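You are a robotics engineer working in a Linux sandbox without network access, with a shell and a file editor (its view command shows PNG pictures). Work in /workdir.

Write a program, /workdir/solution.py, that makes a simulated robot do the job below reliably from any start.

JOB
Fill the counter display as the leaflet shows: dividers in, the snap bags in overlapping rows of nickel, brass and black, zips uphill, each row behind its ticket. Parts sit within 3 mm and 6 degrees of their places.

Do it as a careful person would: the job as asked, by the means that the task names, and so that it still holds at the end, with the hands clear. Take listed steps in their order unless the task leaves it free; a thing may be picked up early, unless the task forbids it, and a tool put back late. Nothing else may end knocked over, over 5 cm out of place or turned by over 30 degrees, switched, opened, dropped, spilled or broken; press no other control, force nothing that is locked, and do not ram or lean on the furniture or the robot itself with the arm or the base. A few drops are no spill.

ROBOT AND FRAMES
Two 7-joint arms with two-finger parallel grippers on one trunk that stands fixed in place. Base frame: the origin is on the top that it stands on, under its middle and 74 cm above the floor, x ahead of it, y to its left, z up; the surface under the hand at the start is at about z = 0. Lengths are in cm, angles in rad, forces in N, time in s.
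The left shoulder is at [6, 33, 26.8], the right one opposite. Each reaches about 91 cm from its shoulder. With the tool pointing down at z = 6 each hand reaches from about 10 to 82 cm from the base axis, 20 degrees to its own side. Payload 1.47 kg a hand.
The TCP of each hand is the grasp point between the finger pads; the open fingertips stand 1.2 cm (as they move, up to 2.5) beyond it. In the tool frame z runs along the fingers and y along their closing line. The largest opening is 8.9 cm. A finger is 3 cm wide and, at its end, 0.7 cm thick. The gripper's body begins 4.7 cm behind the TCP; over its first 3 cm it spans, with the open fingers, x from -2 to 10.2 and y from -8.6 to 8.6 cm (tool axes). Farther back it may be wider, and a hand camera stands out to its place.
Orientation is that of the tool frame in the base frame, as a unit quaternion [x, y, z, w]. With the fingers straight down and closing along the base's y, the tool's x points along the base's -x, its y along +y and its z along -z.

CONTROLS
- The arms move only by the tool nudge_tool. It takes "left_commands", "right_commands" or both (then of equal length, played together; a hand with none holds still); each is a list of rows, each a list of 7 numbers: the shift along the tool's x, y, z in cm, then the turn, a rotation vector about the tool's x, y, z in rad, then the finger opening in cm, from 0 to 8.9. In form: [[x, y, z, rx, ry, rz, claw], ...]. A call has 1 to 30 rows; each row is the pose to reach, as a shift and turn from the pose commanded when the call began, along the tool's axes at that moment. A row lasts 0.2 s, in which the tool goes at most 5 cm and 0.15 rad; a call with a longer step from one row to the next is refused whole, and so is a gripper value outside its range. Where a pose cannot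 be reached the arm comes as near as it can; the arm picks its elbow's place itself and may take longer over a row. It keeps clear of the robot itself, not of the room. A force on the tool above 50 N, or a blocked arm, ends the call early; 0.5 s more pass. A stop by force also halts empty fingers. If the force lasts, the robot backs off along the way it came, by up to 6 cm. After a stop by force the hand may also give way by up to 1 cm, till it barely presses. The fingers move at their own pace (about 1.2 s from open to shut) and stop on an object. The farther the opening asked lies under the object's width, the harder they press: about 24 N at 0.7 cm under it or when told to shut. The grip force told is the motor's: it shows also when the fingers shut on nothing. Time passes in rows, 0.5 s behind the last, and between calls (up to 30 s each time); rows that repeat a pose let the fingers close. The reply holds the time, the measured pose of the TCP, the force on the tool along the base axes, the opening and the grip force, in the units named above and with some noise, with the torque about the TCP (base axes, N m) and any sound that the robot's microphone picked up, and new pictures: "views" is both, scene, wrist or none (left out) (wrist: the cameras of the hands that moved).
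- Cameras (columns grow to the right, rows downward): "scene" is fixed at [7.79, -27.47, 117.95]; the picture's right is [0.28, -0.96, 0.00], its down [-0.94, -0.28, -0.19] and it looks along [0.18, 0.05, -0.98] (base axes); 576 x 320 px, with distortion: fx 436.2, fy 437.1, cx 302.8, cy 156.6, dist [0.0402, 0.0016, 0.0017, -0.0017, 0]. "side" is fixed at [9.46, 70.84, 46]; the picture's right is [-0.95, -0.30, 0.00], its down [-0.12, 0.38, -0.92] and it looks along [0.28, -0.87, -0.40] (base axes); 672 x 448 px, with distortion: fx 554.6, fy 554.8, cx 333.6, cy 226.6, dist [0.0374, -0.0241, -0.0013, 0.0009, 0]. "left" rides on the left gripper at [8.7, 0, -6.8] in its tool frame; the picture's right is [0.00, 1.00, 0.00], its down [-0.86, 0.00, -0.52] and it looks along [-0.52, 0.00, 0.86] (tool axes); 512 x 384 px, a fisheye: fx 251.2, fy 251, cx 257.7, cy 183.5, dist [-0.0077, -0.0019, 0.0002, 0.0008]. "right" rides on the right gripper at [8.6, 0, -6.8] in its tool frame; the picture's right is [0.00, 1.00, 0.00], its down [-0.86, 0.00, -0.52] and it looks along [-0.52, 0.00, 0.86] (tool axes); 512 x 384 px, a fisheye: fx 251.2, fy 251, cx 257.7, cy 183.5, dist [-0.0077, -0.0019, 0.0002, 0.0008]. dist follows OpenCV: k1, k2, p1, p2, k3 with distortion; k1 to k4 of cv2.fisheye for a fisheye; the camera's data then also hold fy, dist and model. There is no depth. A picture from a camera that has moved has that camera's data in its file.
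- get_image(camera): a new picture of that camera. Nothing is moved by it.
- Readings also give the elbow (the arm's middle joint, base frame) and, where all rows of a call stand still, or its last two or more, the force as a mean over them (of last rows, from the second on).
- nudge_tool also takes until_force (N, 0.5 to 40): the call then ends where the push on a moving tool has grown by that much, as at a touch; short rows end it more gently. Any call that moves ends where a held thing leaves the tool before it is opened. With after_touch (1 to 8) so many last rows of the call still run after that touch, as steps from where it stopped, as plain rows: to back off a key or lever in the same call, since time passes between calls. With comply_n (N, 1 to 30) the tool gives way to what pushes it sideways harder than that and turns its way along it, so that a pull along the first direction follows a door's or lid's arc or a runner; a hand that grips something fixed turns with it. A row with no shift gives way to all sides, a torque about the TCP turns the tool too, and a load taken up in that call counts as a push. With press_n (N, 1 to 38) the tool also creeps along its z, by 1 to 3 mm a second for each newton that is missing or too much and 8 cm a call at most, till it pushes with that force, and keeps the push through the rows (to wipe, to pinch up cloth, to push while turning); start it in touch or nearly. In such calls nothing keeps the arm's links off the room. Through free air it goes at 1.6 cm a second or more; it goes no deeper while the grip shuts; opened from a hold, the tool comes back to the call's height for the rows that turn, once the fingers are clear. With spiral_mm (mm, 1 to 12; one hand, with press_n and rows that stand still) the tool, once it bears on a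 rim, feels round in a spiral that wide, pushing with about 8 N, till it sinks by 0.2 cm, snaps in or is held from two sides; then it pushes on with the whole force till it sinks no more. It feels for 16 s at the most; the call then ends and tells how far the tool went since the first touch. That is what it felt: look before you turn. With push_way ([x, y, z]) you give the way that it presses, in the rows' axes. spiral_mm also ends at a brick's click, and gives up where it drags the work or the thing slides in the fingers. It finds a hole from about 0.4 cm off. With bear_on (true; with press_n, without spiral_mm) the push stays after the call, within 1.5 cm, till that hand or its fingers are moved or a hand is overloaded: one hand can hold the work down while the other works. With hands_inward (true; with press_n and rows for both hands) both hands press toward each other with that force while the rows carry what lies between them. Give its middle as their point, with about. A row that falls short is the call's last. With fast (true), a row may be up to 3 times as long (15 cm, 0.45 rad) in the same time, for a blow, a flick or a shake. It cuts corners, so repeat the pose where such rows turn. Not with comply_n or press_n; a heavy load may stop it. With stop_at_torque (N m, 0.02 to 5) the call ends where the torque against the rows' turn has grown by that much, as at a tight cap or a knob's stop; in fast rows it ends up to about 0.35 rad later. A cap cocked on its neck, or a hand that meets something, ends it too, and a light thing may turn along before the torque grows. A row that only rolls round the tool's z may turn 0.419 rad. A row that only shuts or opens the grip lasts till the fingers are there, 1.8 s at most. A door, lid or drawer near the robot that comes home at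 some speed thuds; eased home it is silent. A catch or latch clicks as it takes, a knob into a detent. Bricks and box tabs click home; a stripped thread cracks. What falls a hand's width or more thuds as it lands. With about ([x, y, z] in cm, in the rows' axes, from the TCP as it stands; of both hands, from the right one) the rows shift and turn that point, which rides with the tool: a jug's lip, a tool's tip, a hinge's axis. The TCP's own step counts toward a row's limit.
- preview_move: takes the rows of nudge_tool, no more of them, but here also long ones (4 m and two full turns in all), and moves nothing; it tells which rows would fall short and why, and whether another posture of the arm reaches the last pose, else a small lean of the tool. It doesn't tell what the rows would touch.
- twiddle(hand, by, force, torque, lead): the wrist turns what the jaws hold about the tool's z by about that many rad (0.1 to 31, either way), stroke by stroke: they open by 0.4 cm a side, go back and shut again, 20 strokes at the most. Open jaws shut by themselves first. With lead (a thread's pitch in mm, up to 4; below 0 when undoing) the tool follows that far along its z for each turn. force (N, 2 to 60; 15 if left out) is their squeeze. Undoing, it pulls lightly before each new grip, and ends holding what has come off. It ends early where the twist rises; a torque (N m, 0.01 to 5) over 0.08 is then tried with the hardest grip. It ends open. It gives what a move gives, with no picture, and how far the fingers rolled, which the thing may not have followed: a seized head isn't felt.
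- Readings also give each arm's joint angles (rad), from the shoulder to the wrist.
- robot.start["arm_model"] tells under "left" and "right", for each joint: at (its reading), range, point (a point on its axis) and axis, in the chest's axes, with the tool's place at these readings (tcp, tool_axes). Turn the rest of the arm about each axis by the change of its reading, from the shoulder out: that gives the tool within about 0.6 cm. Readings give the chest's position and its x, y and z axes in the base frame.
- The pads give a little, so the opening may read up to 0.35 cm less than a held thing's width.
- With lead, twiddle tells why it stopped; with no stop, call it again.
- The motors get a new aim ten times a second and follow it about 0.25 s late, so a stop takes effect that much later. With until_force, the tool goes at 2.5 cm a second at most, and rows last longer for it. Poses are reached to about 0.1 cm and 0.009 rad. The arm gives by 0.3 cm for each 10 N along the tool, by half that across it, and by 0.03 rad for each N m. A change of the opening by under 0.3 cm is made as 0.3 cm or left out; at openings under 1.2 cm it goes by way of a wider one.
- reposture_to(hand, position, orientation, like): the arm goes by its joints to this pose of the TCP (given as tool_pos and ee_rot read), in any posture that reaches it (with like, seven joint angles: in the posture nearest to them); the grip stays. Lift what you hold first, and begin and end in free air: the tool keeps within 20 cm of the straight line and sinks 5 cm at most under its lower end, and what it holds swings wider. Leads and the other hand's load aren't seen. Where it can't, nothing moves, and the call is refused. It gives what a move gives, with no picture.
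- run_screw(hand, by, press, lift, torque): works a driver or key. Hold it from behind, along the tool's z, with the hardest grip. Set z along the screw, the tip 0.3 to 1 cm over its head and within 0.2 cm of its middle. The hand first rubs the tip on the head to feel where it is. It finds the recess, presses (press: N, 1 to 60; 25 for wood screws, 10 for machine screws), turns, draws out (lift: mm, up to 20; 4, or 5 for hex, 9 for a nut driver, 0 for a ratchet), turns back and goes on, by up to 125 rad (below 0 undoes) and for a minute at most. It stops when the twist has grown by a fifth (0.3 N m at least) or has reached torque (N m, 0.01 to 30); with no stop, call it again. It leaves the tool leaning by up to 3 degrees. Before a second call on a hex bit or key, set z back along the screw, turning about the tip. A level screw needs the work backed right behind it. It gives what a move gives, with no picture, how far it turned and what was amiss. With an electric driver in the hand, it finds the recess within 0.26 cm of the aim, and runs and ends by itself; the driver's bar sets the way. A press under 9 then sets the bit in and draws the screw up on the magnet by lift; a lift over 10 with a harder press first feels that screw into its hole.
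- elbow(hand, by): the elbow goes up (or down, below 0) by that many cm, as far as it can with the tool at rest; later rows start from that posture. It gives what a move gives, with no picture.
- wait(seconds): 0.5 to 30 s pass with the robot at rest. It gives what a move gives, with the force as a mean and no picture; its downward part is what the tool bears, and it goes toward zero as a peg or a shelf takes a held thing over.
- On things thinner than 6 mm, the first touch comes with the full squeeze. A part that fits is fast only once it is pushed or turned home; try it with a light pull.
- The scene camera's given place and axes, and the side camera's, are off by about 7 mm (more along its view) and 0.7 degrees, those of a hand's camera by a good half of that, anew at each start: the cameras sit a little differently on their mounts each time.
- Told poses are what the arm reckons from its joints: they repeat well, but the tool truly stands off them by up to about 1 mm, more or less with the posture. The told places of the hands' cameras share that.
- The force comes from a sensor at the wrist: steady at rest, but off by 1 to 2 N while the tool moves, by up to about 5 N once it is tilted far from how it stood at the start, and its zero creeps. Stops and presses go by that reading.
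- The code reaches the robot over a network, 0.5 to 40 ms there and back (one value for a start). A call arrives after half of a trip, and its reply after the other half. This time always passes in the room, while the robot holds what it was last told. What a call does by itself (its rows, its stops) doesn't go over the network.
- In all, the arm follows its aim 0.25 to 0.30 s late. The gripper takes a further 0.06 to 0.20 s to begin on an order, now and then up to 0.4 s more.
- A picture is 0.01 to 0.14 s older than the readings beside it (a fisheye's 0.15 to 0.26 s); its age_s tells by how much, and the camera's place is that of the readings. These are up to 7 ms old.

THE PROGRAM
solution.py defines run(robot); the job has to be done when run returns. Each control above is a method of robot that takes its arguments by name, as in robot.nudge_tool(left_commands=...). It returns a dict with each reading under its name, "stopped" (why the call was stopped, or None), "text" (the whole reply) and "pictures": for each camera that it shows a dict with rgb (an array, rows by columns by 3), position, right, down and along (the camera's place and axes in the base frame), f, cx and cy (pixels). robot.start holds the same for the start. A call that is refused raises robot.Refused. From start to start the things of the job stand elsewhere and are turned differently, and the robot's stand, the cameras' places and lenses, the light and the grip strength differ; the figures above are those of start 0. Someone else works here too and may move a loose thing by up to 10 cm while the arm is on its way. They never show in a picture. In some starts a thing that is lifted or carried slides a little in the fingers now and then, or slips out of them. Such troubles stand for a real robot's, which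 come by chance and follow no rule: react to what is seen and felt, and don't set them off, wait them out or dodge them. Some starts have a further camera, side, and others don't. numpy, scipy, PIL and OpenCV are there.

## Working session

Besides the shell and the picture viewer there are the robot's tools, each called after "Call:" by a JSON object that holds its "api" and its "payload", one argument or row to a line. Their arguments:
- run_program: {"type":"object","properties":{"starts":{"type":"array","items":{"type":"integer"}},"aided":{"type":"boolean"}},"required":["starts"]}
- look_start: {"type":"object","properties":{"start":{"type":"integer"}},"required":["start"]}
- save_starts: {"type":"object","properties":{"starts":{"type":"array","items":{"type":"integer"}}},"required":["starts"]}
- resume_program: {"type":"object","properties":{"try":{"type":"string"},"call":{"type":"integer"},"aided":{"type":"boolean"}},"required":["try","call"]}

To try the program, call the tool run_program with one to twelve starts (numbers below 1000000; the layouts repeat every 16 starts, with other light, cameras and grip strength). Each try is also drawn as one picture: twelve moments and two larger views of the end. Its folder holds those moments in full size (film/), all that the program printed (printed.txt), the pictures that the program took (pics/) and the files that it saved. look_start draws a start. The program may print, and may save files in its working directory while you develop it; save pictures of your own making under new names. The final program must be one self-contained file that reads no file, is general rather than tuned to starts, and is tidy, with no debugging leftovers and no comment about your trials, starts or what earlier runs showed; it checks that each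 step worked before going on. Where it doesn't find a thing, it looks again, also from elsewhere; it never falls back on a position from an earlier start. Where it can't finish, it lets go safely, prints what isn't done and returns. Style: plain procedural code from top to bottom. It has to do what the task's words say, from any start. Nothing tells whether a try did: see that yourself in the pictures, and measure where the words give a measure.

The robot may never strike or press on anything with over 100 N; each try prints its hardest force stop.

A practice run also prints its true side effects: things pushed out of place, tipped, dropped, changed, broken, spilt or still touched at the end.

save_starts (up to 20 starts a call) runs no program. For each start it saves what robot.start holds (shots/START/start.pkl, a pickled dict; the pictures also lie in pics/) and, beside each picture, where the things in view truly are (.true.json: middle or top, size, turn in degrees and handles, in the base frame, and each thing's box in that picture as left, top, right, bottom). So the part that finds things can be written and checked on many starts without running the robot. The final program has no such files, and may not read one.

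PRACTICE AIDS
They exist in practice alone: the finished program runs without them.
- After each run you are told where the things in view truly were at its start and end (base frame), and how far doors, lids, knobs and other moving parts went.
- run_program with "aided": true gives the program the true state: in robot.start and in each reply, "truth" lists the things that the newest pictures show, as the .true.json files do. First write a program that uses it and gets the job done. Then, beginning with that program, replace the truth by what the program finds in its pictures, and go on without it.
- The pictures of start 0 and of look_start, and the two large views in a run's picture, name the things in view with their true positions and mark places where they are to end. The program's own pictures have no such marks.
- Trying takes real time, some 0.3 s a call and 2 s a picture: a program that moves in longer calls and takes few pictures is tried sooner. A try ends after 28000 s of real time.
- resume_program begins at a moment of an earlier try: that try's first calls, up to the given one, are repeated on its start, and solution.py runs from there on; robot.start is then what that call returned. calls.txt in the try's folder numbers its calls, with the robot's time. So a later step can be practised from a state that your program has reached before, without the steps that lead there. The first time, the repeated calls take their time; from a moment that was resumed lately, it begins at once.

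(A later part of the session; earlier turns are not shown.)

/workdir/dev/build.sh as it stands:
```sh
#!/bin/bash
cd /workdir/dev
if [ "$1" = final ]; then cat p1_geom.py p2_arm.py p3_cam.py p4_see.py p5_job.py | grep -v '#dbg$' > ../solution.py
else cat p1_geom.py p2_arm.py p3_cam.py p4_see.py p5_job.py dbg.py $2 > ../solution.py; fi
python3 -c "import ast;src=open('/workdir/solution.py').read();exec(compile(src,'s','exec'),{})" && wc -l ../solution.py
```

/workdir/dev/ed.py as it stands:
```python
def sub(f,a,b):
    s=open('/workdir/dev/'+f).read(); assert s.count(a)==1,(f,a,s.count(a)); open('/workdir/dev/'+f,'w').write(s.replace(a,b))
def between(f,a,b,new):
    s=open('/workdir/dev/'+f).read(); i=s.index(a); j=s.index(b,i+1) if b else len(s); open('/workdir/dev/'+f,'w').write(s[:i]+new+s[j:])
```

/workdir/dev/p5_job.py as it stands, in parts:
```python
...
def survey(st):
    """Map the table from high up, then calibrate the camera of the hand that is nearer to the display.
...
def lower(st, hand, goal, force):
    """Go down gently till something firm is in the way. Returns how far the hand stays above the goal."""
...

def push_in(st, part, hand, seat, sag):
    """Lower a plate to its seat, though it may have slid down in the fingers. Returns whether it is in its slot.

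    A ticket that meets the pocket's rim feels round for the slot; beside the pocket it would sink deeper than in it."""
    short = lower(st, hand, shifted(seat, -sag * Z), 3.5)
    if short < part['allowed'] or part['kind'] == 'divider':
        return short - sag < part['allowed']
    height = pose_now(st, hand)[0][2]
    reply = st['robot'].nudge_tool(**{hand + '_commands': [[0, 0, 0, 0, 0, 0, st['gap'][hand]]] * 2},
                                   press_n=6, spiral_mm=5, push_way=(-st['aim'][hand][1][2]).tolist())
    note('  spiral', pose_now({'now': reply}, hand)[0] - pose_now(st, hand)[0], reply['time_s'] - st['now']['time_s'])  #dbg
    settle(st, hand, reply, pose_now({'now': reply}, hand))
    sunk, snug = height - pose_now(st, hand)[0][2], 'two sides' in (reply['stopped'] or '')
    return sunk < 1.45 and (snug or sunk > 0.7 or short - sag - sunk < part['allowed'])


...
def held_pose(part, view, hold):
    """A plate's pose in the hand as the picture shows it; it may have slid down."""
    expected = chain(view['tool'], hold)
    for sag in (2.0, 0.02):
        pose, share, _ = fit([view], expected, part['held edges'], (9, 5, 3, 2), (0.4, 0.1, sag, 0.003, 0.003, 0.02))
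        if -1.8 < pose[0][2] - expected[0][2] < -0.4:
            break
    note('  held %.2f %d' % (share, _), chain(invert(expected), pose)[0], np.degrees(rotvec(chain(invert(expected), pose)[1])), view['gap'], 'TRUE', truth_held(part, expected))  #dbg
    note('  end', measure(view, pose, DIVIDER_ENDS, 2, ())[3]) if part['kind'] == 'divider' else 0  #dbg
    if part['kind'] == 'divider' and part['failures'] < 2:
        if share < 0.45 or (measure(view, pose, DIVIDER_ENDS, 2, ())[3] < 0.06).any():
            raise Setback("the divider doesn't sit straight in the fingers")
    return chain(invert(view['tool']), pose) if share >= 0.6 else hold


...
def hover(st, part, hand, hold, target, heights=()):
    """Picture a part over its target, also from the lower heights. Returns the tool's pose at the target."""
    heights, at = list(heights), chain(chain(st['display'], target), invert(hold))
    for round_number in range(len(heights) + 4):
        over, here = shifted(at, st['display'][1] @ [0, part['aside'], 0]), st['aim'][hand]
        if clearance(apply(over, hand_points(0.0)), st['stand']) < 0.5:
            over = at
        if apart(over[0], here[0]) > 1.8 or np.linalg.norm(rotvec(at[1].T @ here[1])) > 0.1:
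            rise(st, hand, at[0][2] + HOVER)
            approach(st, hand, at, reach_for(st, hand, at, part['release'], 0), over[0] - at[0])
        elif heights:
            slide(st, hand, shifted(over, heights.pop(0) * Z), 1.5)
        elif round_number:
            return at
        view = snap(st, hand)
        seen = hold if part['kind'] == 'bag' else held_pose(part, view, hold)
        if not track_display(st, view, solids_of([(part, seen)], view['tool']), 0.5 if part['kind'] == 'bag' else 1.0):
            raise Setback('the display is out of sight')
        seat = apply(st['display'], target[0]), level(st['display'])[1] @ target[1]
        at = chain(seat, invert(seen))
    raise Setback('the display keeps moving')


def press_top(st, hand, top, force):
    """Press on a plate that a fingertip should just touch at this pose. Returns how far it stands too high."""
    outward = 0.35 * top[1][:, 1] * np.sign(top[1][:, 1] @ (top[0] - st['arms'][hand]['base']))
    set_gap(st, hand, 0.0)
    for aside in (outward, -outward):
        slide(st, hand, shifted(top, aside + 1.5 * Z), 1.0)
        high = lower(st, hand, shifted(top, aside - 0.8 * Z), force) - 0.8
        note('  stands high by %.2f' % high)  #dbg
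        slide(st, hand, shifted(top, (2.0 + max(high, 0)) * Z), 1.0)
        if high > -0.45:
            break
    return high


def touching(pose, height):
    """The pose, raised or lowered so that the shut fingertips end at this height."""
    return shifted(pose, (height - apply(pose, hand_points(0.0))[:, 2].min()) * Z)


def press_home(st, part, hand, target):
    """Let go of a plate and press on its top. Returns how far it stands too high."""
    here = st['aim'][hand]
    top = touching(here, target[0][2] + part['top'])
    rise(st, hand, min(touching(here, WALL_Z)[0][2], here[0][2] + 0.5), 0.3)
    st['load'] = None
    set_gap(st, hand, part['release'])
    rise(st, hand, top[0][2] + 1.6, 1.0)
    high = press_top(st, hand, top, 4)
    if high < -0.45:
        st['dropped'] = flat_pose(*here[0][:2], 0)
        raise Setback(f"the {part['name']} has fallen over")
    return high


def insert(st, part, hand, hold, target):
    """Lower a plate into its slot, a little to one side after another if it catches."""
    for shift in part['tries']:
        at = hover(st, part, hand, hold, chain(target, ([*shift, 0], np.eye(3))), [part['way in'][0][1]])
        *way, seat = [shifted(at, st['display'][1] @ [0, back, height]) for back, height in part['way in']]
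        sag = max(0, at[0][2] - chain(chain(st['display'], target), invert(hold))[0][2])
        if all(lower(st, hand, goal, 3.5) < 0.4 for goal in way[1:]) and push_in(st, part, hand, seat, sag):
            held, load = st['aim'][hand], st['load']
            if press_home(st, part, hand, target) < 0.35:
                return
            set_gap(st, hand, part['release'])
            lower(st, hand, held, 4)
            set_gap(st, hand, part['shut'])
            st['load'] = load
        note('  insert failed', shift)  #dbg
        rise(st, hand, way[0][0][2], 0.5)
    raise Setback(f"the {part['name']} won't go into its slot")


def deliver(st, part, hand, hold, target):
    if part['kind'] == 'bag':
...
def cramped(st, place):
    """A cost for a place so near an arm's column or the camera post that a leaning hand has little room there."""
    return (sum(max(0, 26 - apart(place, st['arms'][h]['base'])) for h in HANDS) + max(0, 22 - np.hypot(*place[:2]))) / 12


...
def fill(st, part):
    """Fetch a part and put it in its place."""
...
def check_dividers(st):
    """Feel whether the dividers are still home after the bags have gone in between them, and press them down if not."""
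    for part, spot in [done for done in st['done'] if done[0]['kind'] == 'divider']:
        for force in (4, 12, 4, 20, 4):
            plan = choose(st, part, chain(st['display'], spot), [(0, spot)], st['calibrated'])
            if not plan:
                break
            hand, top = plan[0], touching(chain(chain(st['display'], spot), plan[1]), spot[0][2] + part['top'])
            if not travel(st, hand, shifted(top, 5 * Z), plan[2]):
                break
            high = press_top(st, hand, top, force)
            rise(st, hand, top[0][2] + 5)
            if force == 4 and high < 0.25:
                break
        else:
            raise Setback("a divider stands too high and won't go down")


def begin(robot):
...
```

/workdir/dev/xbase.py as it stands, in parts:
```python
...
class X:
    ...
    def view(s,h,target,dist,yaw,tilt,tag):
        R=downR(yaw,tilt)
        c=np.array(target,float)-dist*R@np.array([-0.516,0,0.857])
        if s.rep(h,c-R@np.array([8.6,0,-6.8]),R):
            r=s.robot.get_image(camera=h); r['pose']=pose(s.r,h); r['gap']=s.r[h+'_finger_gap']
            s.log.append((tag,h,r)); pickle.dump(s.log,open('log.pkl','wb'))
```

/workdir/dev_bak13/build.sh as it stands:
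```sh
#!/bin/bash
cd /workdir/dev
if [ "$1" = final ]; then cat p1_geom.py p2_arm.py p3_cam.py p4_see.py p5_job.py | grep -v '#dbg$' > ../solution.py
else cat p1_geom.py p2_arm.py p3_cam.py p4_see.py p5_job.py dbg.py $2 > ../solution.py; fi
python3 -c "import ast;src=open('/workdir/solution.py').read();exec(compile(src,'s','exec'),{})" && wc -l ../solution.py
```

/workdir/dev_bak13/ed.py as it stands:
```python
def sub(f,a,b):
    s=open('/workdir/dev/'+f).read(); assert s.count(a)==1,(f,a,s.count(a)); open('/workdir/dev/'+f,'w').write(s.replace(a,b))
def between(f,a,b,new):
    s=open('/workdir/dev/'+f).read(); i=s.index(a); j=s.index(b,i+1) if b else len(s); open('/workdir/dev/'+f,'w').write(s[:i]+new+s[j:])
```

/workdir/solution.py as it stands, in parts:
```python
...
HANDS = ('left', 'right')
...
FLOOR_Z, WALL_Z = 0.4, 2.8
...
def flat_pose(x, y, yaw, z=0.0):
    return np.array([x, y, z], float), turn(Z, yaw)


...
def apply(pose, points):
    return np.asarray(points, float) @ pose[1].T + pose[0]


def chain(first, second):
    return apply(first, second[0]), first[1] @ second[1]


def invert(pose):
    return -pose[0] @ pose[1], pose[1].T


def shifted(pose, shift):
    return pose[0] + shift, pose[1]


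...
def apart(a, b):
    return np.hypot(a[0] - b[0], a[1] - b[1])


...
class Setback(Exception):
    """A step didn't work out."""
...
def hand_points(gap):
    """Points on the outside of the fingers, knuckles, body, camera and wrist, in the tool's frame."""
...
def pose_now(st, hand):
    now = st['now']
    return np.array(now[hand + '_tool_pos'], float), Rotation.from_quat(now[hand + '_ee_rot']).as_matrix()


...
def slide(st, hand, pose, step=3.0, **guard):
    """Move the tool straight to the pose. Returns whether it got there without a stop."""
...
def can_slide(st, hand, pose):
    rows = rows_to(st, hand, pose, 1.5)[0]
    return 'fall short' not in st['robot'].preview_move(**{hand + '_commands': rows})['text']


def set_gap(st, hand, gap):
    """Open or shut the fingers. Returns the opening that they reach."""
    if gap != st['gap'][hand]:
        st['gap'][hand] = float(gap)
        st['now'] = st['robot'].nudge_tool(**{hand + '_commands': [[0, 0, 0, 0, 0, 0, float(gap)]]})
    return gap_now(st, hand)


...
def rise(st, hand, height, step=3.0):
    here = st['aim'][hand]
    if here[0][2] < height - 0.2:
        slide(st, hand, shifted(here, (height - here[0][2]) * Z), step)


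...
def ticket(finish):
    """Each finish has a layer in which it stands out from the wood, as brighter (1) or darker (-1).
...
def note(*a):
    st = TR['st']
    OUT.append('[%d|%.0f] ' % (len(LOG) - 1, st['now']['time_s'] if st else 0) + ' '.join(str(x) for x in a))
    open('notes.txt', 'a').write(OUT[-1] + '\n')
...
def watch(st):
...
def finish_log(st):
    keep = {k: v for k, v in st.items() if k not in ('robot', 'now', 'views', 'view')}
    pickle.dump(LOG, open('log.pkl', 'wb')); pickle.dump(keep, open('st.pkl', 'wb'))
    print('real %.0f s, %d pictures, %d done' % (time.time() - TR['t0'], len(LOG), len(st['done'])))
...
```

```bash
cd /workdir; rm -rf dev_bak14; cp -r dev dev_bak14; cd dev; cat > /tmp/e39.py <<'E'
from ed import *
f='p5_job.py'
between(f,"def press_top(st, hand, top, force):","def insert(st, part, hand, hold, target):",'''def touching(pose, height):
    """The pose, raised or lowered so that the shut fingertips end at this height."""
    return shifted(pose, (height - apply(pose, hand_points(0.0))[:, 2].min()) * Z)


def press_top(st, part, hand, spot, force):
    """Press on the middle of a plate's top, from above it. Returns how far the plate stands too high.

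    A ticket that hangs on its pocket's end by a corner is rubbed along the slot till it drops in."""
    top, seat = touching(st['aim'][hand], spot[0][2] + part['top']), chain(st['display'], spot)
    along, across = seat[1].T[:2]
    points = apply(top, hand_points(0.0))
    middle = shifted(top, along * (along @ (seat[0] - points[points[:, 2] < points[:, 2].min() + 0.05].mean(0))))
    top = middle if can_slide(st, hand, middle) else top
    outward = 0.35 * across * np.sign(across @ (top[0] - st['arms'][hand]['base']))
    set_gap(st, hand, 0.0)
    for aside in (outward, -outward):
        slide(st, hand, shifted(top, aside + 1.6 * Z), 1.0)
        high = lower(st, hand, shifted(top, aside - 0.8 * Z), force) - 0.8
        note('  stands high by %.2f' % high, top is middle)  #dbg
        for rub in (0.45, -0.9):
            if part['kind'] == 'ticket' and high > 0.3:
                slide(st, hand, shifted(st['aim'][hand], rub * along), 0.08, press_n=4, push_way=downward(st, hand))
                st['aim'][hand] = pose_now(st, hand)
                high = st['aim'][hand][0][2] - top[0][2]
                note('  rubbed, high by %.2f' % high)  #dbg
        rise(st, hand, top[0][2] + 2.0 + max(high, 0), 1.0)
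        if high > -0.45:
            break
    return high


def press_home(st, part, hand, target):
    """Let go of a plate and press on its top. Returns how far it stands too high."""
    here = st['aim'][hand]
    rise(st, hand, min(touching(here, WALL_Z)[0][2], here[0][2] + 0.5), 0.3)
    st['load'] = None
    set_gap(st, hand, part['release'])
    rise(st, hand, touching(here, target[0][2] + part['top'])[0][2] + 1.6, 1.0)
    high = press_top(st, part, hand, target, 4)
    if high < -0.45:
        st['dropped'] = flat_pose(*here[0][:2], 0)
        raise Setback(f"the {part['name']} has fallen over")
    return high


''')
sub(f,'''def push_in(st, part, hand, seat, sag):''','''def downward(st, hand):
    """Straight down, in the tool's axes."""
    return (-st['aim'][hand][1][2]).tolist()


def push_in(st, part, hand, seat, sag):''')
sub(f,"push_way=(-st['aim'][hand][1][2]).tolist())","push_way=downward(st, hand))")
sub(f,'''            set_gap(st, hand, part['release'])
            lower(st, hand, held, 4)
''','''            set_gap(st, hand, part['release'])
            slide(st, hand, shifted(held, (st['aim'][hand][0][2] - held[0][2]) * Z), 1.0)
            lower(st, hand, held, 4)
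''')
sub(f,"high = press_top(st, hand, top, force)","high = press_top(st, part, hand, spot, force)")
sub(f,'''"""A plate's pose in the hand as the picture shows it; it may have slid down."""''','''"""A plate's pose in the hand as the picture shows it, or None; it may have slid down."""''')
sub(f,"return chain(invert(view['tool']), pose) if share >= 0.6 else hold","return chain(invert(view['tool']), pose) if share >= 0.6 else None")
sub(f,"heights, at = list(heights), chain(chain(st['display'], target), invert(hold))","heights, seen, at = list(heights), hold, chain(chain(st['display'], target), invert(hold))")
sub(f,"seen = hold if part['kind'] == 'bag' else held_pose(part, view, hold)","seen = (part['kind'] != 'bag' and held_pose(part, view, hold)) or seen")
sub(f,'''    return (sum(max(0, 26 - apart(place, st['arms'][h]['base'])) for h in HANDS) + max(0, 22 - np.hypot(*place[:2]))) / 12''',
'''    near_columns = sum(max(0, 26 - apart(place, st['arms'][h]['base'])) for h in HANDS)
    return (near_columns + max(0, 22 - np.hypot(*place[:2]))) / 12''')
E
cp /tmp/e39.py ./e39.py; python e39.py; rm e39.py; grep -n "def between" -A8 ed.py; grep -n "def press_top" -B3 p5_job.py; grep -n "def insert" -B4 -A22 p5_job.py
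cat > x_tk.py <<'E'
# dev harness: tickets only; each is gripped high (as if slid) and/or aimed a little off
MODE = {}
_hover = hover
def hover(st, part, hand, hold, target, heights=()):
    at = _hover(st, part, hand, hold, target, heights)
    off = MODE.pop('off', None)
    if off is not None:
        note('OFF', off); at = shifted(at, st['display'][1] @ off)
    return at
_grasp = grasp
def grasp(st, part, hand):
    sag = MODE.pop('sag', 0)
    if sag:
        note('SAG', sag); slide(st, hand, shifted(st['aim'][hand], sag * Z), 0.5)
    return _grasp(st, part, hand)
def run(robot):
    st = begin(robot); watch(st)
    MODE['rng'] = rng = np.random.default_rng(int(abs(robot.start['pictures']['scene']['position'][0] * 1000 + robot.start['left_tool_pos'][1] * 77)))
    try:
        survey(st)
        for finish in ('brass', 'black', 'nickel'):
            MODE['sag'] = rng.uniform(0.6, 1.25); part = ticket(finish)
            MODE['off'] = np.array([rng.uniform(-0.25, 0.25), rng.uniform(-0.1, 0.1), 0])
            try: fill(st, part); note('RECOVERED', part['name'], part['failures'])
            except Setback as reason: note('GAVE UP', reason)
    except Setback as reason: note('GAVE UP', reason)
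    finally:
        finish_log(st)
MOST_FAILURES = 5
SWEEP = SWEEP[:3]
E
./build.sh dev x_tk.py; python -c "import ast;ast.parse(open('/workdir/solution.py').read())"
```

```text
3:def between(f,a,b,new):
4-    s=open('/workdir/dev/'+f).read(); i=s.index(a); j=s.index(b,i+1) if b else len(s); open('/workdir/dev/'+f,'w').write(s[:i]+new+s[j:])
353-    return shifted(pose, (height - apply(pose, hand_points(0.0))[:, 2].min()) * Z)
354-
355-
356:def press_top(st, part, hand, spot, force):
393-        raise Setback(f"the {part['name']} has fallen over")
394-    return high
395-
396-
397:def insert(st, part, hand, hold, target):
398-    """Lower a plate into its slot, a little to one side after another if it catches."""
399-    for shift in part['tries']:
400-        at = hover(st, part, hand, hold, chain(target, ([*shift, 0], np.eye(3))), [part['way in'][0][1]])
401-        *way, seat = [shifted(at, st['display'][1] @ [0, back, height]) for back, height in part['way in']]
402-        sag = max(0, at[0][2] - chain(chain(st['display'], target), invert(hold))[0][2])
403-        if all(lower(st, hand, goal, 3.5) < 0.4 for goal in way[1:]) and push_in(st, part, hand, seat, sag):
404-            held, load = st['aim'][hand], st['load']
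405-            if press_home(st, part, hand, target) < 0.35:
406-                return
407-            set_gap(st, hand, part['release'])
408-            slide(st, hand, shifted(held, (st['aim'][hand][0][2] - held[0][2]) * Z), 1.0)
409-            lower(st, hand, held, 4)
410-            set_gap(st, hand, part['shut'])
411-            st['load'] = load
412-        note('  insert failed', shift)  #dbg
413-        rise(st, hand, way[0][0][2], 0.5)
414-    raise Setback(f"the {part['name']} won't go into its slot")
415-
416-
417-def deliver(st, part, hand, hold, target):
418-    if part['kind'] == 'bag':
419-        at = hover(st, part, hand, hold, target)
2037 ../solution.py
```

Call:
{"api": "run_program", "payload": {
  "starts": [202,206,203,200,61,197,194,204,192,198],
  "aided": true
}}

```text
start 202: the program ran to its end; ended at 202 s after 139 calls; force stops 0; side effects: none; picture: runs/050_start202/film.png
truly, at the start (base frame, cm): counter display middle [26.9, -20.4, 2.3], turned -96.0 degrees; nickel snap bag middle [22.5, -2.1, 0.9], turned 91.0 degrees; nickel snap bag middle [37.2, 8.6, 0.9], turned -94.0 degrees; nickel snap bag middle [21.1, -57.6, 0.9], turned -81.0 degrees; brass snap bag middle [22.9, 19.7, 0.9], turned -74.0 degrees; brass snap bag middle [33.7, -1.9, 0.9], turned -89.0 degrees; brass snap bag middle [19.4, -39.9, 0.9], turned -73.0 degrees; black snap bag middle [14.2, 7.4, 0.9], turned 121.0 degrees; black snap bag middle [48.8, 14.6, 0.9], turned -83.0 degrees; black snap bag middle [20.4, -50.1, 0.9], turned 89.0 degrees; row divider middle [41.3, -48.4, 2.7], turned -7.0 degrees; row divider middle [44.8, -48.8, 2.7], turned -7.0 degrees; nickel ticket middle [32.8, -55.4, 2.2], turned -94.0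 degrees; brass ticket middle [33.9, -39.9, 2.2], turned -94.0 degrees; black ticket middle [33.4, -47.7, 2.2], turned -94.0 degrees; counter display leaflet middle [64.1, -21.8, 13.3], turned -94.0 degrees
truly, at the end (base frame, cm): counter display middle [27.7, -20.7, 2.3], turned -96.0 degrees; nickel snap bag middle [22.5, -2.1, 0.9], turned 91.0 degrees; nickel snap bag middle [37.2, 8.6, 0.9], turned -94.0 degrees; nickel snap bag middle [21.1, -57.6, 0.9], turned -81.0 degrees; brass snap bag middle [22.9, 19.7, 0.9], turned -74.0 degrees; brass snap bag middle [33.7, -1.9, 0.9], turned -89.0 degrees; brass snap bag middle [19.4, -39.9, 0.9], turned -73.0 degrees; black snap bag middle [14.2, 7.4, 0.9], turned 121.0 degrees; black snap bag middle [48.8, 14.6, 0.9], turned -83.0 degrees; black snap bag middle [20.4, -50.1, 0.9], turned 89.0 degrees; row divider middle [41.3, -48.4, 2.7], turned -7.0 degrees; row divider middle [44.8, -48.8, 2.7], turned -7.0 degrees; nickel ticket middle [18.2, -11.4, 2.4], turned -96.0 degrees; brass ticket middle [17.3, -19.6, 2.4], turned -96.0 degrees; black ticket middle [16.4, -27.7, 2.4], turned -97.0 degrees; cloth fence middle [14.5, 83.0, 0.5], turned -90.0 degrees
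real 375 s, 24 pictures, 3 done

start 206: the program ran to its end; ended at 214 s after 164 calls; force stops 0; side effects: none; picture: runs/050_start206/film.png
truly, at the start (base frame, cm): counter display middle [29.9, -20.6, 2.3], turned -86.0 degrees; nickel snap bag middle [25.5, -0.7, 0.9], turned -37.0 degrees; nickel snap bag middle [36.8, 7.9, 0.9], turned -82.0 degrees; nickel snap bag middle [24.1, -58.1, 0.9], turned -108.0 degrees; brass snap bag middle [12.2, 5.5, 0.9], turned -70.0 degrees; brass snap bag middle [36.9, -2.2, 0.9], turned -81.0 degrees; brass snap bag middle [24.4, -40.1, 0.9], turned -84.0 degrees; black snap bag middle [24.8, 11.8, 0.9], turned -90.0 degrees; black snap bag middle [45.0, 19.4, 0.9], turned -87.0 degrees; black snap bag middle [22.7, -49.0, 0.9], turned -99.0 degrees; row divider middle [41.4, -50.1, 2.7], turned -2.0 degrees; row divider middle [45.0, -50.2, 2.7], turned -2.0 degrees; nickel ticket middle [33.6, -55.6, 2.2], turned -95.0 degrees; brass ticket middle [34.9, -40.1, 2.2], turned -95.0 degrees; black ticket middle [34.3, -47.9, 2.2], turned -95.0 degrees; counter display leaflet middle [62.9, -18.2, 13.3], turned -80.0 degrees
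truly, at the end (base frame, cm): counter display middle [29.9, -20.6, 2.3], turned -86.0 degrees; nickel snap bag middle [25.5, -0.7, 0.9], turned -37.0 degrees; nickel snap bag middle [36.8, 7.9, 0.9], turned -82.0 degrees; nickel snap bag middle [24.1, -58.1, 0.9], turned -108.0 degrees; brass snap bag middle [12.2, 5.5, 0.9], turned -70.0 degrees; brass snap bag middle [36.9, -2.2, 0.9], turned -81.0 degrees; brass snap bag middle [24.4, -40.1, 0.9], turned -84.0 degrees; black snap bag middle [24.8, 11.8, 0.9], turned -90.0 degrees; black snap bag middle [45.0, 19.4, 0.9], turned -87.0 degrees; black snap bag middle [22.7, -49.0, 0.9], turned -99.0 degrees; row divider middle [41.4, -50.1, 2.7], turned -2.0 degrees; row divider middle [45.0, -50.2, 2.7], turned -2.0 degrees; nickel ticket middle [18.8, -13.2, 2.4], turned -85.0 degrees; brass ticket middle [19.4, -21.4, 2.4], turned -86.0 degrees; black ticket middle [20.1, -29.6, 2.4], turned -86.0 degrees; ticket rest middle [34.3, -47.9, 0.8], turned -95.0 degrees
real 391 s, 30 pictures, 3 done

start 203: the program ran to its end; ended at 311 s after 244 calls; force stops 0; side effects: none; picture: runs/050_start203/film.png
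truly, at the start (base frame, cm): counter display middle [27.3, -20.2, 2.3], turned -84.0 degrees; nickel snap bag middle [13.3, -1.1, 0.9], turned -80.0 degrees; nickel snap bag middle [37.7, 7.2, 0.9], turned -93.0 degrees; nickel snap bag middle [16.1, -58.6, 0.9], turned -84.0 degrees; brass snap bag middle [18.3, 18.3, 0.9], turned 33.0 degrees; brass snap bag middle [30.3, -0.9, 0.9], turned -78.0 degrees; brass snap bag middle [23.8, -39.4, 0.9], turned -100.0 degrees; black snap bag middle [22.5, 7.1, 0.9], turned -90.0 degrees; black snap bag middle [42.9, 18.4, 0.9], turned -57.0 degrees; black snap bag middle [13.6, -48.2, 0.9], turned -70.0 degrees; row divider middle [47.1, -49.2, 2.7], turned -7.0 degrees; row divider middle [50.7, -49.7, 2.7], turned -7.0 degrees; nickel ticket middle [38.5, -55.6, 2.2], turned -77.0 degrees; brass ticket middle [35.0, -40.4, 2.2], turned -77.0 degrees; black ticket middle [36.8, -48.0, 2.2], turned -77.0 degrees; counter display leaflet middle [61.2, -15.0, 13.3], turned -87.0 degrees
truly, at the end (base frame, cm): counter display middle [27.2, -20.2, 2.3], turned -84.0 degrees; nickel snap bag middle [13.3, -1.1, 0.9], turned -80.0 degrees; nickel snap bag middle [37.7, 7.2, 0.9], turned -93.0 degrees; nickel snap bag middle [16.1, -58.6, 0.9], turned -84.0 degrees; brass snap bag middle [18.3, 18.3, 0.9], turned 33.0 degrees; brass snap bag middle [30.3, -0.9, 0.9], turned -78.0 degrees; brass snap bag middle [23.8, -39.4, 0.9], turned -100.0 degrees; black snap bag middle [22.5, 7.1, 0.9], turned -90.0 degrees; black snap bag middle [42.9, 18.4, 0.9], turned -57.0 degrees; black snap bag middle [13.6, -48.2, 0.9], turned -70.0 degrees; row divider middle [47.3, -49.2, 2.7], turned -8.0 degrees; row divider middle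 [51.0, -49.7, 2.7], turned -8.0 degrees; nickel ticket middle [16.0, -13.1, 2.4], turned -84.0 degrees; brass ticket middle [16.8, -21.2, 2.4], turned -84.0 degrees; black ticket middle [17.6, -29.3, 2.4], turned -84.0 degrees; die block middle [38.0, 80.0, 1.3], turned -90.0 degrees
real 598 s, 48 pictures, 3 done

start 200: the program ran to its end; ended at 217 s after 174 calls; force stops 0; side effects: none; picture: runs/050_start200/film.png
truly, at the start (base frame, cm): counter display middle [36.7, -20.9, 2.3], turned -91.0 degrees; nickel snap bag middle [18.3, -1.3, 0.9], turned -85.0 degrees; nickel snap bag middle [40.8, 8.6, 0.9], turned -74.0 degrees; nickel snap bag middle [18.6, -57.1, 0.9], turned -85.0 degrees; brass snap bag middle [14.1, 18.1, 0.9], turned -65.0 degrees; brass snap bag middle [37.5, -2.7, 0.9], turned -85.0 degrees; brass snap bag middle [17.8, -30.7, 0.9], turned -91.0 degrees; black snap bag middle [25.5, 10.3, 0.9], turned -96.0 degrees; black snap bag middle [43.3, 19.3, 0.9], turned -114.0 degrees; black snap bag middle [24.4, -48.3, 0.9], turned -117.0 degrees; row divider middle [43.3, -49.6, 2.7], turned -23.0 degrees; row divider middle [46.7, -51.0, 2.7], turned -23.0 degrees; nickel ticket middle [33.5, -55.8, 2.2], turned -90.0 degrees; brass ticket middle [33.5, -40.2, 2.2], turned -90.0 degrees; black ticket middle [33.5, -48.0, 2.2], turned -90.0 degrees; counter display leaflet middle [66.8, -24.2, 13.3], turned -92.0 degrees
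truly, at the end (base frame, cm): counter display middle [36.8, -21.1, 2.3], turned -91.0 degrees; nickel snap bag middle [18.3, -1.3, 0.9], turned -85.0 degrees; nickel snap bag middle [40.8, 8.6, 0.9], turned -74.0 degrees; nickel snap bag middle [18.6, -57.1, 0.9], turned -85.0 degrees; brass snap bag middle [14.1, 18.1, 0.9], turned -65.0 degrees; brass snap bag middle [37.5, -2.7, 0.9], turned -85.0 degrees; brass snap bag middle [17.8, -30.7, 0.9], turned -91.0 degrees; black snap bag middle [25.5, 10.3, 0.9], turned -96.0 degrees; black snap bag middle [43.3, 19.3, 0.9], turned -114.0 degrees; black snap bag middle [24.4, -48.3, 0.9], turned -117.0 degrees; row divider middle [43.3, -49.6, 2.7], turned -23.0 degrees; row divider middle [46.7, -51.0, 2.7], turned -23.0 degrees; nickel ticket middle [26.5, -12.7, 2.4], turned -91.0 degrees; brass ticket middle [26.3, -20.9, 2.4], turned -91.0 degrees; black ticket middle [26.2, -29.1, 2.4], turned -91.0 degrees; pivot pin middle [38.0, 78.0, 3.2], turned -90.0 degrees
real 414 s, 34 pictures, 3 done

start 61: the program ran to its end; ended at 202 s after 150 calls; force stops 0; side effects: none; picture: runs/050_start61/film.png
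truly, at the start (base frame, cm): counter display middle [26.7, -21.3, 2.3], turned -95.0 degrees; nickel snap bag middle [22.8, -1.0, 0.9], turned -108.0 degrees; nickel snap bag middle [44.9, 9.7, 0.9], turned -84.0 degrees; nickel snap bag middle [13.3, -57.6, 0.9], turned -110.0 degrees; brass snap bag middle [23.8, 17.5, 0.9], turned -121.0 degrees; brass snap bag middle [34.4, 2.2, 0.9], turned 173.0 degrees; brass snap bag middle [20.5, -39.5, 0.9], turned -82.0 degrees; black snap bag middle [11.0, 5.5, 0.9], turned -76.0 degrees; black snap bag middle [40.2, 17.8, 0.9], turned -90.0 degrees; black snap bag middle [20.2, -47.6, 0.9], turned -86.0 degrees; row divider middle [40.7, -49.1, 2.7], turned -5.0 degrees; row divider middle [44.3, -49.4, 2.7], turned -5.0 degrees; nickel ticket middle [33.5, -55.8, 2.2], turned -90.0 degrees; brass ticket middle [33.5, -40.2, 2.2], turned -90.0 degrees; black ticket middle [33.5, -48.0, 2.2], turned -90.0 degrees; ticket rest middle [33.5, -48.0, 0.8], turned -90.0 degrees
truly, at the end (base frame, cm): counter display middle [27.1, -21.5, 2.3], turned -93.0 degrees; nickel snap bag middle [22.8, -1.0, 0.9], turned -108.0 degrees; nickel snap bag middle [44.9, 9.7, 0.9], turned -84.0 degrees; nickel snap bag middle [13.3, -57.6, 0.9], turned -110.0 degrees; brass snap bag middle [23.8, 17.5, 0.9], turned -121.0 degrees; brass snap bag middle [34.4, 2.2, 0.9], turned 173.0 degrees; brass snap bag middle [20.5, -39.5, 0.9], turned -82.0 degrees; black snap bag middle [11.0, 5.5, 0.9], turned -76.0 degrees; black snap bag middle [40.2, 17.8, 0.9], turned -90.0 degrees; black snap bag middle [20.2, -47.6, 0.9], turned -86.0 degrees; row divider middle [40.7, -49.1, 2.7], turned -5.0 degrees; row divider middle [44.3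, -49.4, 2.7], turned -5.0 degrees; nickel ticket middle [17.1, -12.7, 2.4], turned -93.0 degrees; brass ticket middle [16.6, -20.9, 2.4], turned -93.0 degrees; black ticket middle [16.2, -29.1, 2.4], turned -93.0 degrees; die block middle [38.0, 80.0, 1.3], turned -90.0 degrees
real 400 s, 26 pictures, 3 done

start 197: the program ran to its end; ended at 223 s after 179 calls; force stops 0; side effects: none; picture: runs/050_start197/film.png
truly, at the start (base frame, cm): counter display middle [33.0, -19.9, 2.3], turned -89.0 degrees; nickel snap bag middle [16.9, -6.1, 0.9], turned 177.0 degrees; nickel snap bag middle [37.6, 9.1, 0.9], turned -104.0 degrees; nickel snap bag middle [17.0, -60.4, 0.9], turned 118.0 degrees; brass snap bag middle [10.6, 12.6, 0.9], turned -116.0 degrees; brass snap bag middle [36.9, -2.5, 0.9], turned -81.0 degrees; brass snap bag middle [20.4, -40.4, 0.9], turned -96.0 degrees; black snap bag middle [25.3, 11.5, 0.9], turned -88.0 degrees; black snap bag middle [24.8, 19.2, 0.9], turned -88.0 degrees; black snap bag middle [18.1, -50.8, 0.9], turned -73.0 degrees; row divider middle [40.1, -45.4, 2.7], turned 2.0 degrees; row divider middle [43.7, -45.3, 2.7], turned 2.0 degrees; nickel ticket middle [32.5, -57.6, 2.2], turned -93.0 degrees; brass ticket middle [33.2, -42.1, 2.2], turned -93.0 degrees; black ticket middle [32.8, -49.8, 2.2], turned -93.0 degrees; counter display leaflet middle [60.7, -26.7, 13.3], turned -83.0 degrees
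truly, at the end (base frame, cm): counter display middle [33.0, -19.9, 2.3], turned -89.0 degrees; nickel snap bag middle [16.9, -6.1, 0.9], turned 177.0 degrees; nickel snap bag middle [37.6, 9.1, 0.9], turned -104.0 degrees; nickel snap bag middle [17.0, -60.4, 0.9], turned 118.0 degrees; brass snap bag middle [10.6, 12.6, 0.9], turned -116.0 degrees; brass snap bag middle [36.9, -2.5, 0.9], turned -81.0 degrees; brass snap bag middle [20.4, -40.4, 0.9], turned -96.0 degrees; black snap bag middle [25.3, 11.5, 0.9], turned -88.0 degrees; black snap bag middle [24.8, 19.2, 0.9], turned -88.0 degrees; black snap bag middle [18.1, -50.8, 0.9], turned -73.0 degrees; row divider middle [40.1, -45.4, 2.7], turned 2.0 degrees; row divider middle [43.7, -45.3, 2.7], turned 2.0 degrees; nickel ticket middle [22.4, -11.8, 2.4], turned -89.0 degrees; brass ticket middle [22.5, -20.1, 2.4], turned -89.0 degrees; black ticket middle [22.6, -28.2, 2.4], turned -89.0 degrees; cloth fence middle [14.5, 83.0, 0.5], turned -90.0 degrees
real 401 s, 32 pictures, 3 done

start 194: the program ran to its end; ended at 196 s after 148 calls; force stops 0; side effects: none; picture: runs/050_start194/film.png
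truly, at the start (base frame, cm): counter display middle [35.9, -18.2, 2.3], turned -172.0 degrees; nickel snap bag middle [14.7, -9.3, 0.9], turned -113.0 degrees; nickel snap bag middle [47.1, 6.9, 0.9], turned -98.0 degrees; nickel snap bag middle [19.9, -57.7, 0.9], turned -78.0 degrees; brass snap bag middle [17.5, 16.5, 0.9], turned -103.0 degrees; brass snap bag middle [34.3, -0.7, 0.9], turned -91.0 degrees; brass snap bag middle [21.2, -36.8, 0.9], turned -84.0 degrees; black snap bag middle [18.6, 4.6, 0.9], turned -75.0 degrees; black snap bag middle [37.9, 16.5, 0.9], turned -123.0 degrees; black snap bag middle [22.2, -46.1, 0.9], turned -125.0 degrees; row divider middle [46.1, -48.2, 2.7], turned 31.0 degrees; row divider middle [49.2, -46.4, 2.7], turned 31.0 degrees; nickel ticket middle [33.9, -53.0, 2.2], turned -86.0 degrees; brass ticket middle [33.0, -37.4, 2.2], turned -86.0 degrees; black ticket middle [33.4, -45.2, 2.2], turned -86.0 degrees; white snap cap middle [27.8, -72.6, 0.9], turned -90.0 degrees
truly, at the end (base frame, cm): counter display middle [35.7, -18.2, 2.3], turned -171.0 degrees; nickel snap bag middle [14.7, -9.3, 0.9], turned -113.0 degrees; nickel snap bag middle [47.1, 6.9, 0.9], turned -98.0 degrees; nickel snap bag middle [19.9, -57.7, 0.9], turned -78.0 degrees; brass snap bag middle [17.5, 16.5, 0.9], turned -103.0 degrees; brass snap bag middle [34.3, -0.7, 0.9], turned -91.0 degrees; brass snap bag middle [21.2, -36.8, 0.9], turned -84.0 degrees; black snap bag middle [18.6, 4.6, 0.9], turned -75.0 degrees; black snap bag middle [37.9, 16.5, 0.9], turned -123.0 degrees; black snap bag middle [22.2, -46.1, 0.9], turned -125.0 degrees; row divider middle [46.1, -48.2, 2.7], turned 31.0 degrees; row divider middle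 [49.2, -46.4, 2.7], turned 31.0 degrees; nickel ticket middle [42.0, -6.5, 2.4], turned -171.0 degrees; brass ticket middle [34.0, -7.8, 2.4], turned -171.0 degrees; black ticket middle [25.9, -9.2, 2.4], turned -170.0 degrees; counter display leaflet middle [64.1, -12.3, 13.3], turned -88.0 degrees
real 362 s, 28 pictures, 3 done

start 204: the program ran to its end; ended at 353 s after 243 calls; force stops 0; side effects: none; picture: runs/050_start204/film.png
truly, at the start (base frame, cm): counter display middle [39.0, -17.7, 2.3], turned 87.0 degrees; nickel snap bag middle [14.9, -10.9, 0.9], turned -65.0 degrees; nickel snap bag middle [35.8, 7.8, 0.9], turned -96.0 degrees; nickel snap bag middle [16.4, -59.0, 0.9], turned -111.0 degrees; brass snap bag middle [22.8, 18.9, 0.9], turned -68.0 degrees; brass snap bag middle [31.9, -0.1, 0.9], turned -84.0 degrees; brass snap bag middle [19.0, -31.6, 0.9], turned 68.0 degrees; black snap bag middle [17.5, 4.2, 0.9], turned -73.0 degrees; black snap bag middle [41.5, 16.9, 0.9], turned -64.0 degrees; black snap bag middle [23.6, -44.9, 0.9], turned -97.0 degrees; row divider middle [41.6, -49.3, 2.7], turned -6.0 degrees; row divider middle [45.2, -49.7, 2.7], turned -6.0 degrees; nickel ticket middle [33.5, -55.8, 2.2], turned -90.0 degrees; brass ticket middle [33.5, -40.2, 2.2], turned -90.0 degrees; black ticket middle [33.5, -48.0, 2.2], turned -90.0 degrees; counter display leaflet middle [64.8, -20.3, 13.3], turned -83.0 degrees
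truly, at the end (base frame, cm): counter display middle [41.0, -18.2, 2.3], turned 86.0 degrees; nickel snap bag middle [14.9, -10.9, 0.9], turned -65.0 degrees; nickel snap bag middle [35.8, 7.8, 0.9], turned -96.0 degrees; nickel snap bag middle [16.4, -59.0, 0.9], turned -111.0 degrees; brass snap bag middle [22.8, 18.9, 0.9], turned -68.0 degrees; brass snap bag middle [31.9, -0.1, 0.9], turned -84.0 degrees; brass snap bag middle [19.0, -31.6, 0.9], turned 68.0 degrees; black snap bag middle [17.5, 4.2, 0.9], turned -73.0 degrees; black snap bag middle [41.5, 16.9, 0.9], turned -64.0 degrees; black snap bag middle [23.6, -44.9, 0.9], turned -97.0 degrees; row divider middle [38.4, -54.0, 2.7], turned -11.0 degrees; row divider middle [41.9, -54.7, 2.7], turned -11.0 degrees; nickel ticket middle [50.9, -27.2, 2.4], turned 86.0 degrees; brass ticket middle [43.0, -12.9, 1.4], turned -94.0 degrees; black ticket middle [52.0, -10.8, 2.4], turned 86.0 degrees; counter display leaflet middle [67.2, -20.2, 13.3], turned -83.0 degrees
real 744 s, 45 pictures, 3 done

start 192: the program ran to its end; ended at 184 s after 138 calls; force stops 0; side effects: none; picture: runs/050_start192/film.png
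truly, at the start (base frame, cm): counter display middle [28.5, -19.9, 2.3], turned -80.0 degrees; nickel snap bag middle [22.3, 0.0, 0.9], turned -80.0 degrees; nickel snap bag middle [38.5, 9.4, 0.9], turned -94.0 degrees; nickel snap bag middle [15.8, -56.4, 0.9], turned -79.0 degrees; brass snap bag middle [24.5, 18.8, 0.9], turned -117.0 degrees; brass snap bag middle [37.9, 0.6, 0.9], turned -91.0 degrees; brass snap bag middle [25.9, -40.8, 0.9], turned 90.0 degrees; black snap bag middle [20.9, 9.1, 0.9], turned -74.0 degrees; black snap bag middle [44.1, 18.7, 0.9], turned -73.0 degrees; black snap bag middle [19.7, -47.9, 0.9], turned -93.0 degrees; row divider middle [49.6, -46.9, 2.7], turned -22.0 degrees; row divider middle [53.0, -48.3, 2.7], turned -22.0 degrees; nickel ticket middle [35.4, -55.9, 2.2], turned -98.0 degrees; brass ticket middle [37.6, -40.5, 2.2], turned -98.0 degrees; black ticket middle [36.5, -48.2, 2.2], turned -98.0 degrees; counter display leaflet middle [58.6, -11.0, 13.3], turned -98.0 degrees
truly, at the end (base frame, cm): counter display middle [28.5, -19.9, 2.3], turned -80.0 degrees; nickel snap bag middle [22.3, 0.0, 0.9], turned -80.0 degrees; nickel snap bag middle [38.5, 9.4, 0.9], turned -94.0 degrees; nickel snap bag middle [15.8, -56.4, 0.9], turned -79.0 degrees; brass snap bag middle [24.5, 18.8, 0.9], turned -117.0 degrees; brass snap bag middle [37.9, 0.6, 0.9], turned -91.0 degrees; brass snap bag middle [25.9, -40.8, 0.9], turned 90.0 degrees; black snap bag middle [20.9, 9.1, 0.9], turned -74.0 degrees; black snap bag middle [44.1, 18.7, 0.9], turned -73.0 degrees; black snap bag middle [19.7, -47.9, 0.9], turned -93.0 degrees; row divider middle [49.6, -46.9, 2.7], turned -22.0 degrees; row divider middle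 [53.0, -48.3, 2.7], turned -22.0 degrees; nickel ticket middle [16.8, -13.8, 2.4], turned -79.0 degrees; brass ticket middle [18.2, -21.8, 2.4], turned -80.0 degrees; black ticket middle [19.7, -29.9, 2.4], turned -79.0 degrees; cloth fence middle [14.5, 83.0, 0.5], turned -90.0 degrees
real 364 s, 24 pictures, 3 done

start 198: the program ran to its end; ended at 222 s after 159 calls; force stops 0; side effects: none; picture: runs/050_start198/film.png
truly, at the start (base frame, cm): counter display middle [32.9, -18.0, 2.3], turned -89.0 degrees; nickel snap bag middle [12.1, -11.5, 0.9], turned -72.0 degrees; nickel snap bag middle [48.7, 1.6, 0.9], turned -103.0 degrees; nickel snap bag middle [16.7, -58.6, 0.9], turned -109.0 degrees; brass snap bag middle [12.7, 14.5, 0.9], turned 160.0 degrees; brass snap bag middle [36.4, 4.3, 0.9], turned -95.0 degrees; brass snap bag middle [17.5, -37.6, 0.9], turned 161.0 degrees; black snap bag middle [13.3, 3.2, 0.9], turned -85.0 degrees; black snap bag middle [28.0, 19.9, 0.9], turned -95.0 degrees; black snap bag middle [17.0, -48.2, 0.9], turned -105.0 degrees; row divider middle [42.6, -48.2, 2.7], turned -12.0 degrees; row divider middle [46.1, -48.9, 2.7], turned -12.0 degrees; nickel ticket middle [32.4, -56.8, 2.2], turned -90.0 degrees; brass ticket middle [32.5, -41.2, 2.2], turned -90.0 degrees; black ticket middle [32.4, -49.0, 2.2], turned -90.0 degrees; counter display leaflet middle [63.5, -25.5, 13.3], turned -91.0 degrees
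truly, at the end (base frame, cm): counter display middle [32.9, -18.0, 2.3], turned -89.0 degrees; nickel snap bag middle [12.1, -11.5, 0.9], turned -72.0 degrees; nickel snap bag middle [48.7, 1.6, 0.9], turned -103.0 degrees; nickel snap bag middle [16.7, -58.6, 0.9], turned -109.0 degrees; brass snap bag middle [12.7, 14.5, 0.9], turned 160.0 degrees; brass snap bag middle [36.4, 4.3, 0.9], turned -95.0 degrees; brass snap bag middle [17.5, -37.6, 0.9], turned 161.0 degrees; black snap bag middle [13.3, 3.2, 0.9], turned -85.0 degrees; black snap bag middle [28.0, 19.9, 0.9], turned -95.0 degrees; black snap bag middle [17.0, -48.2, 0.9], turned -105.0 degrees; row divider middle [42.6, -48.2, 2.7], turned -12.0 degrees; row divider middle [46.1, -48.9, 2.7], turned -12.0 degrees; nickel ticket middle [22.3, -9.9, 2.4], turned -89.0 degrees; brass ticket middle [22.4, -18.1, 2.4], turned -89.0 degrees; black ticket middle [22.5, -26.3, 2.4], turned -90.0 degrees; pivot pin middle [38.0, 78.0, 3.2], turned -90.0 degrees
real 394 s, 30 pictures, 3 done
```

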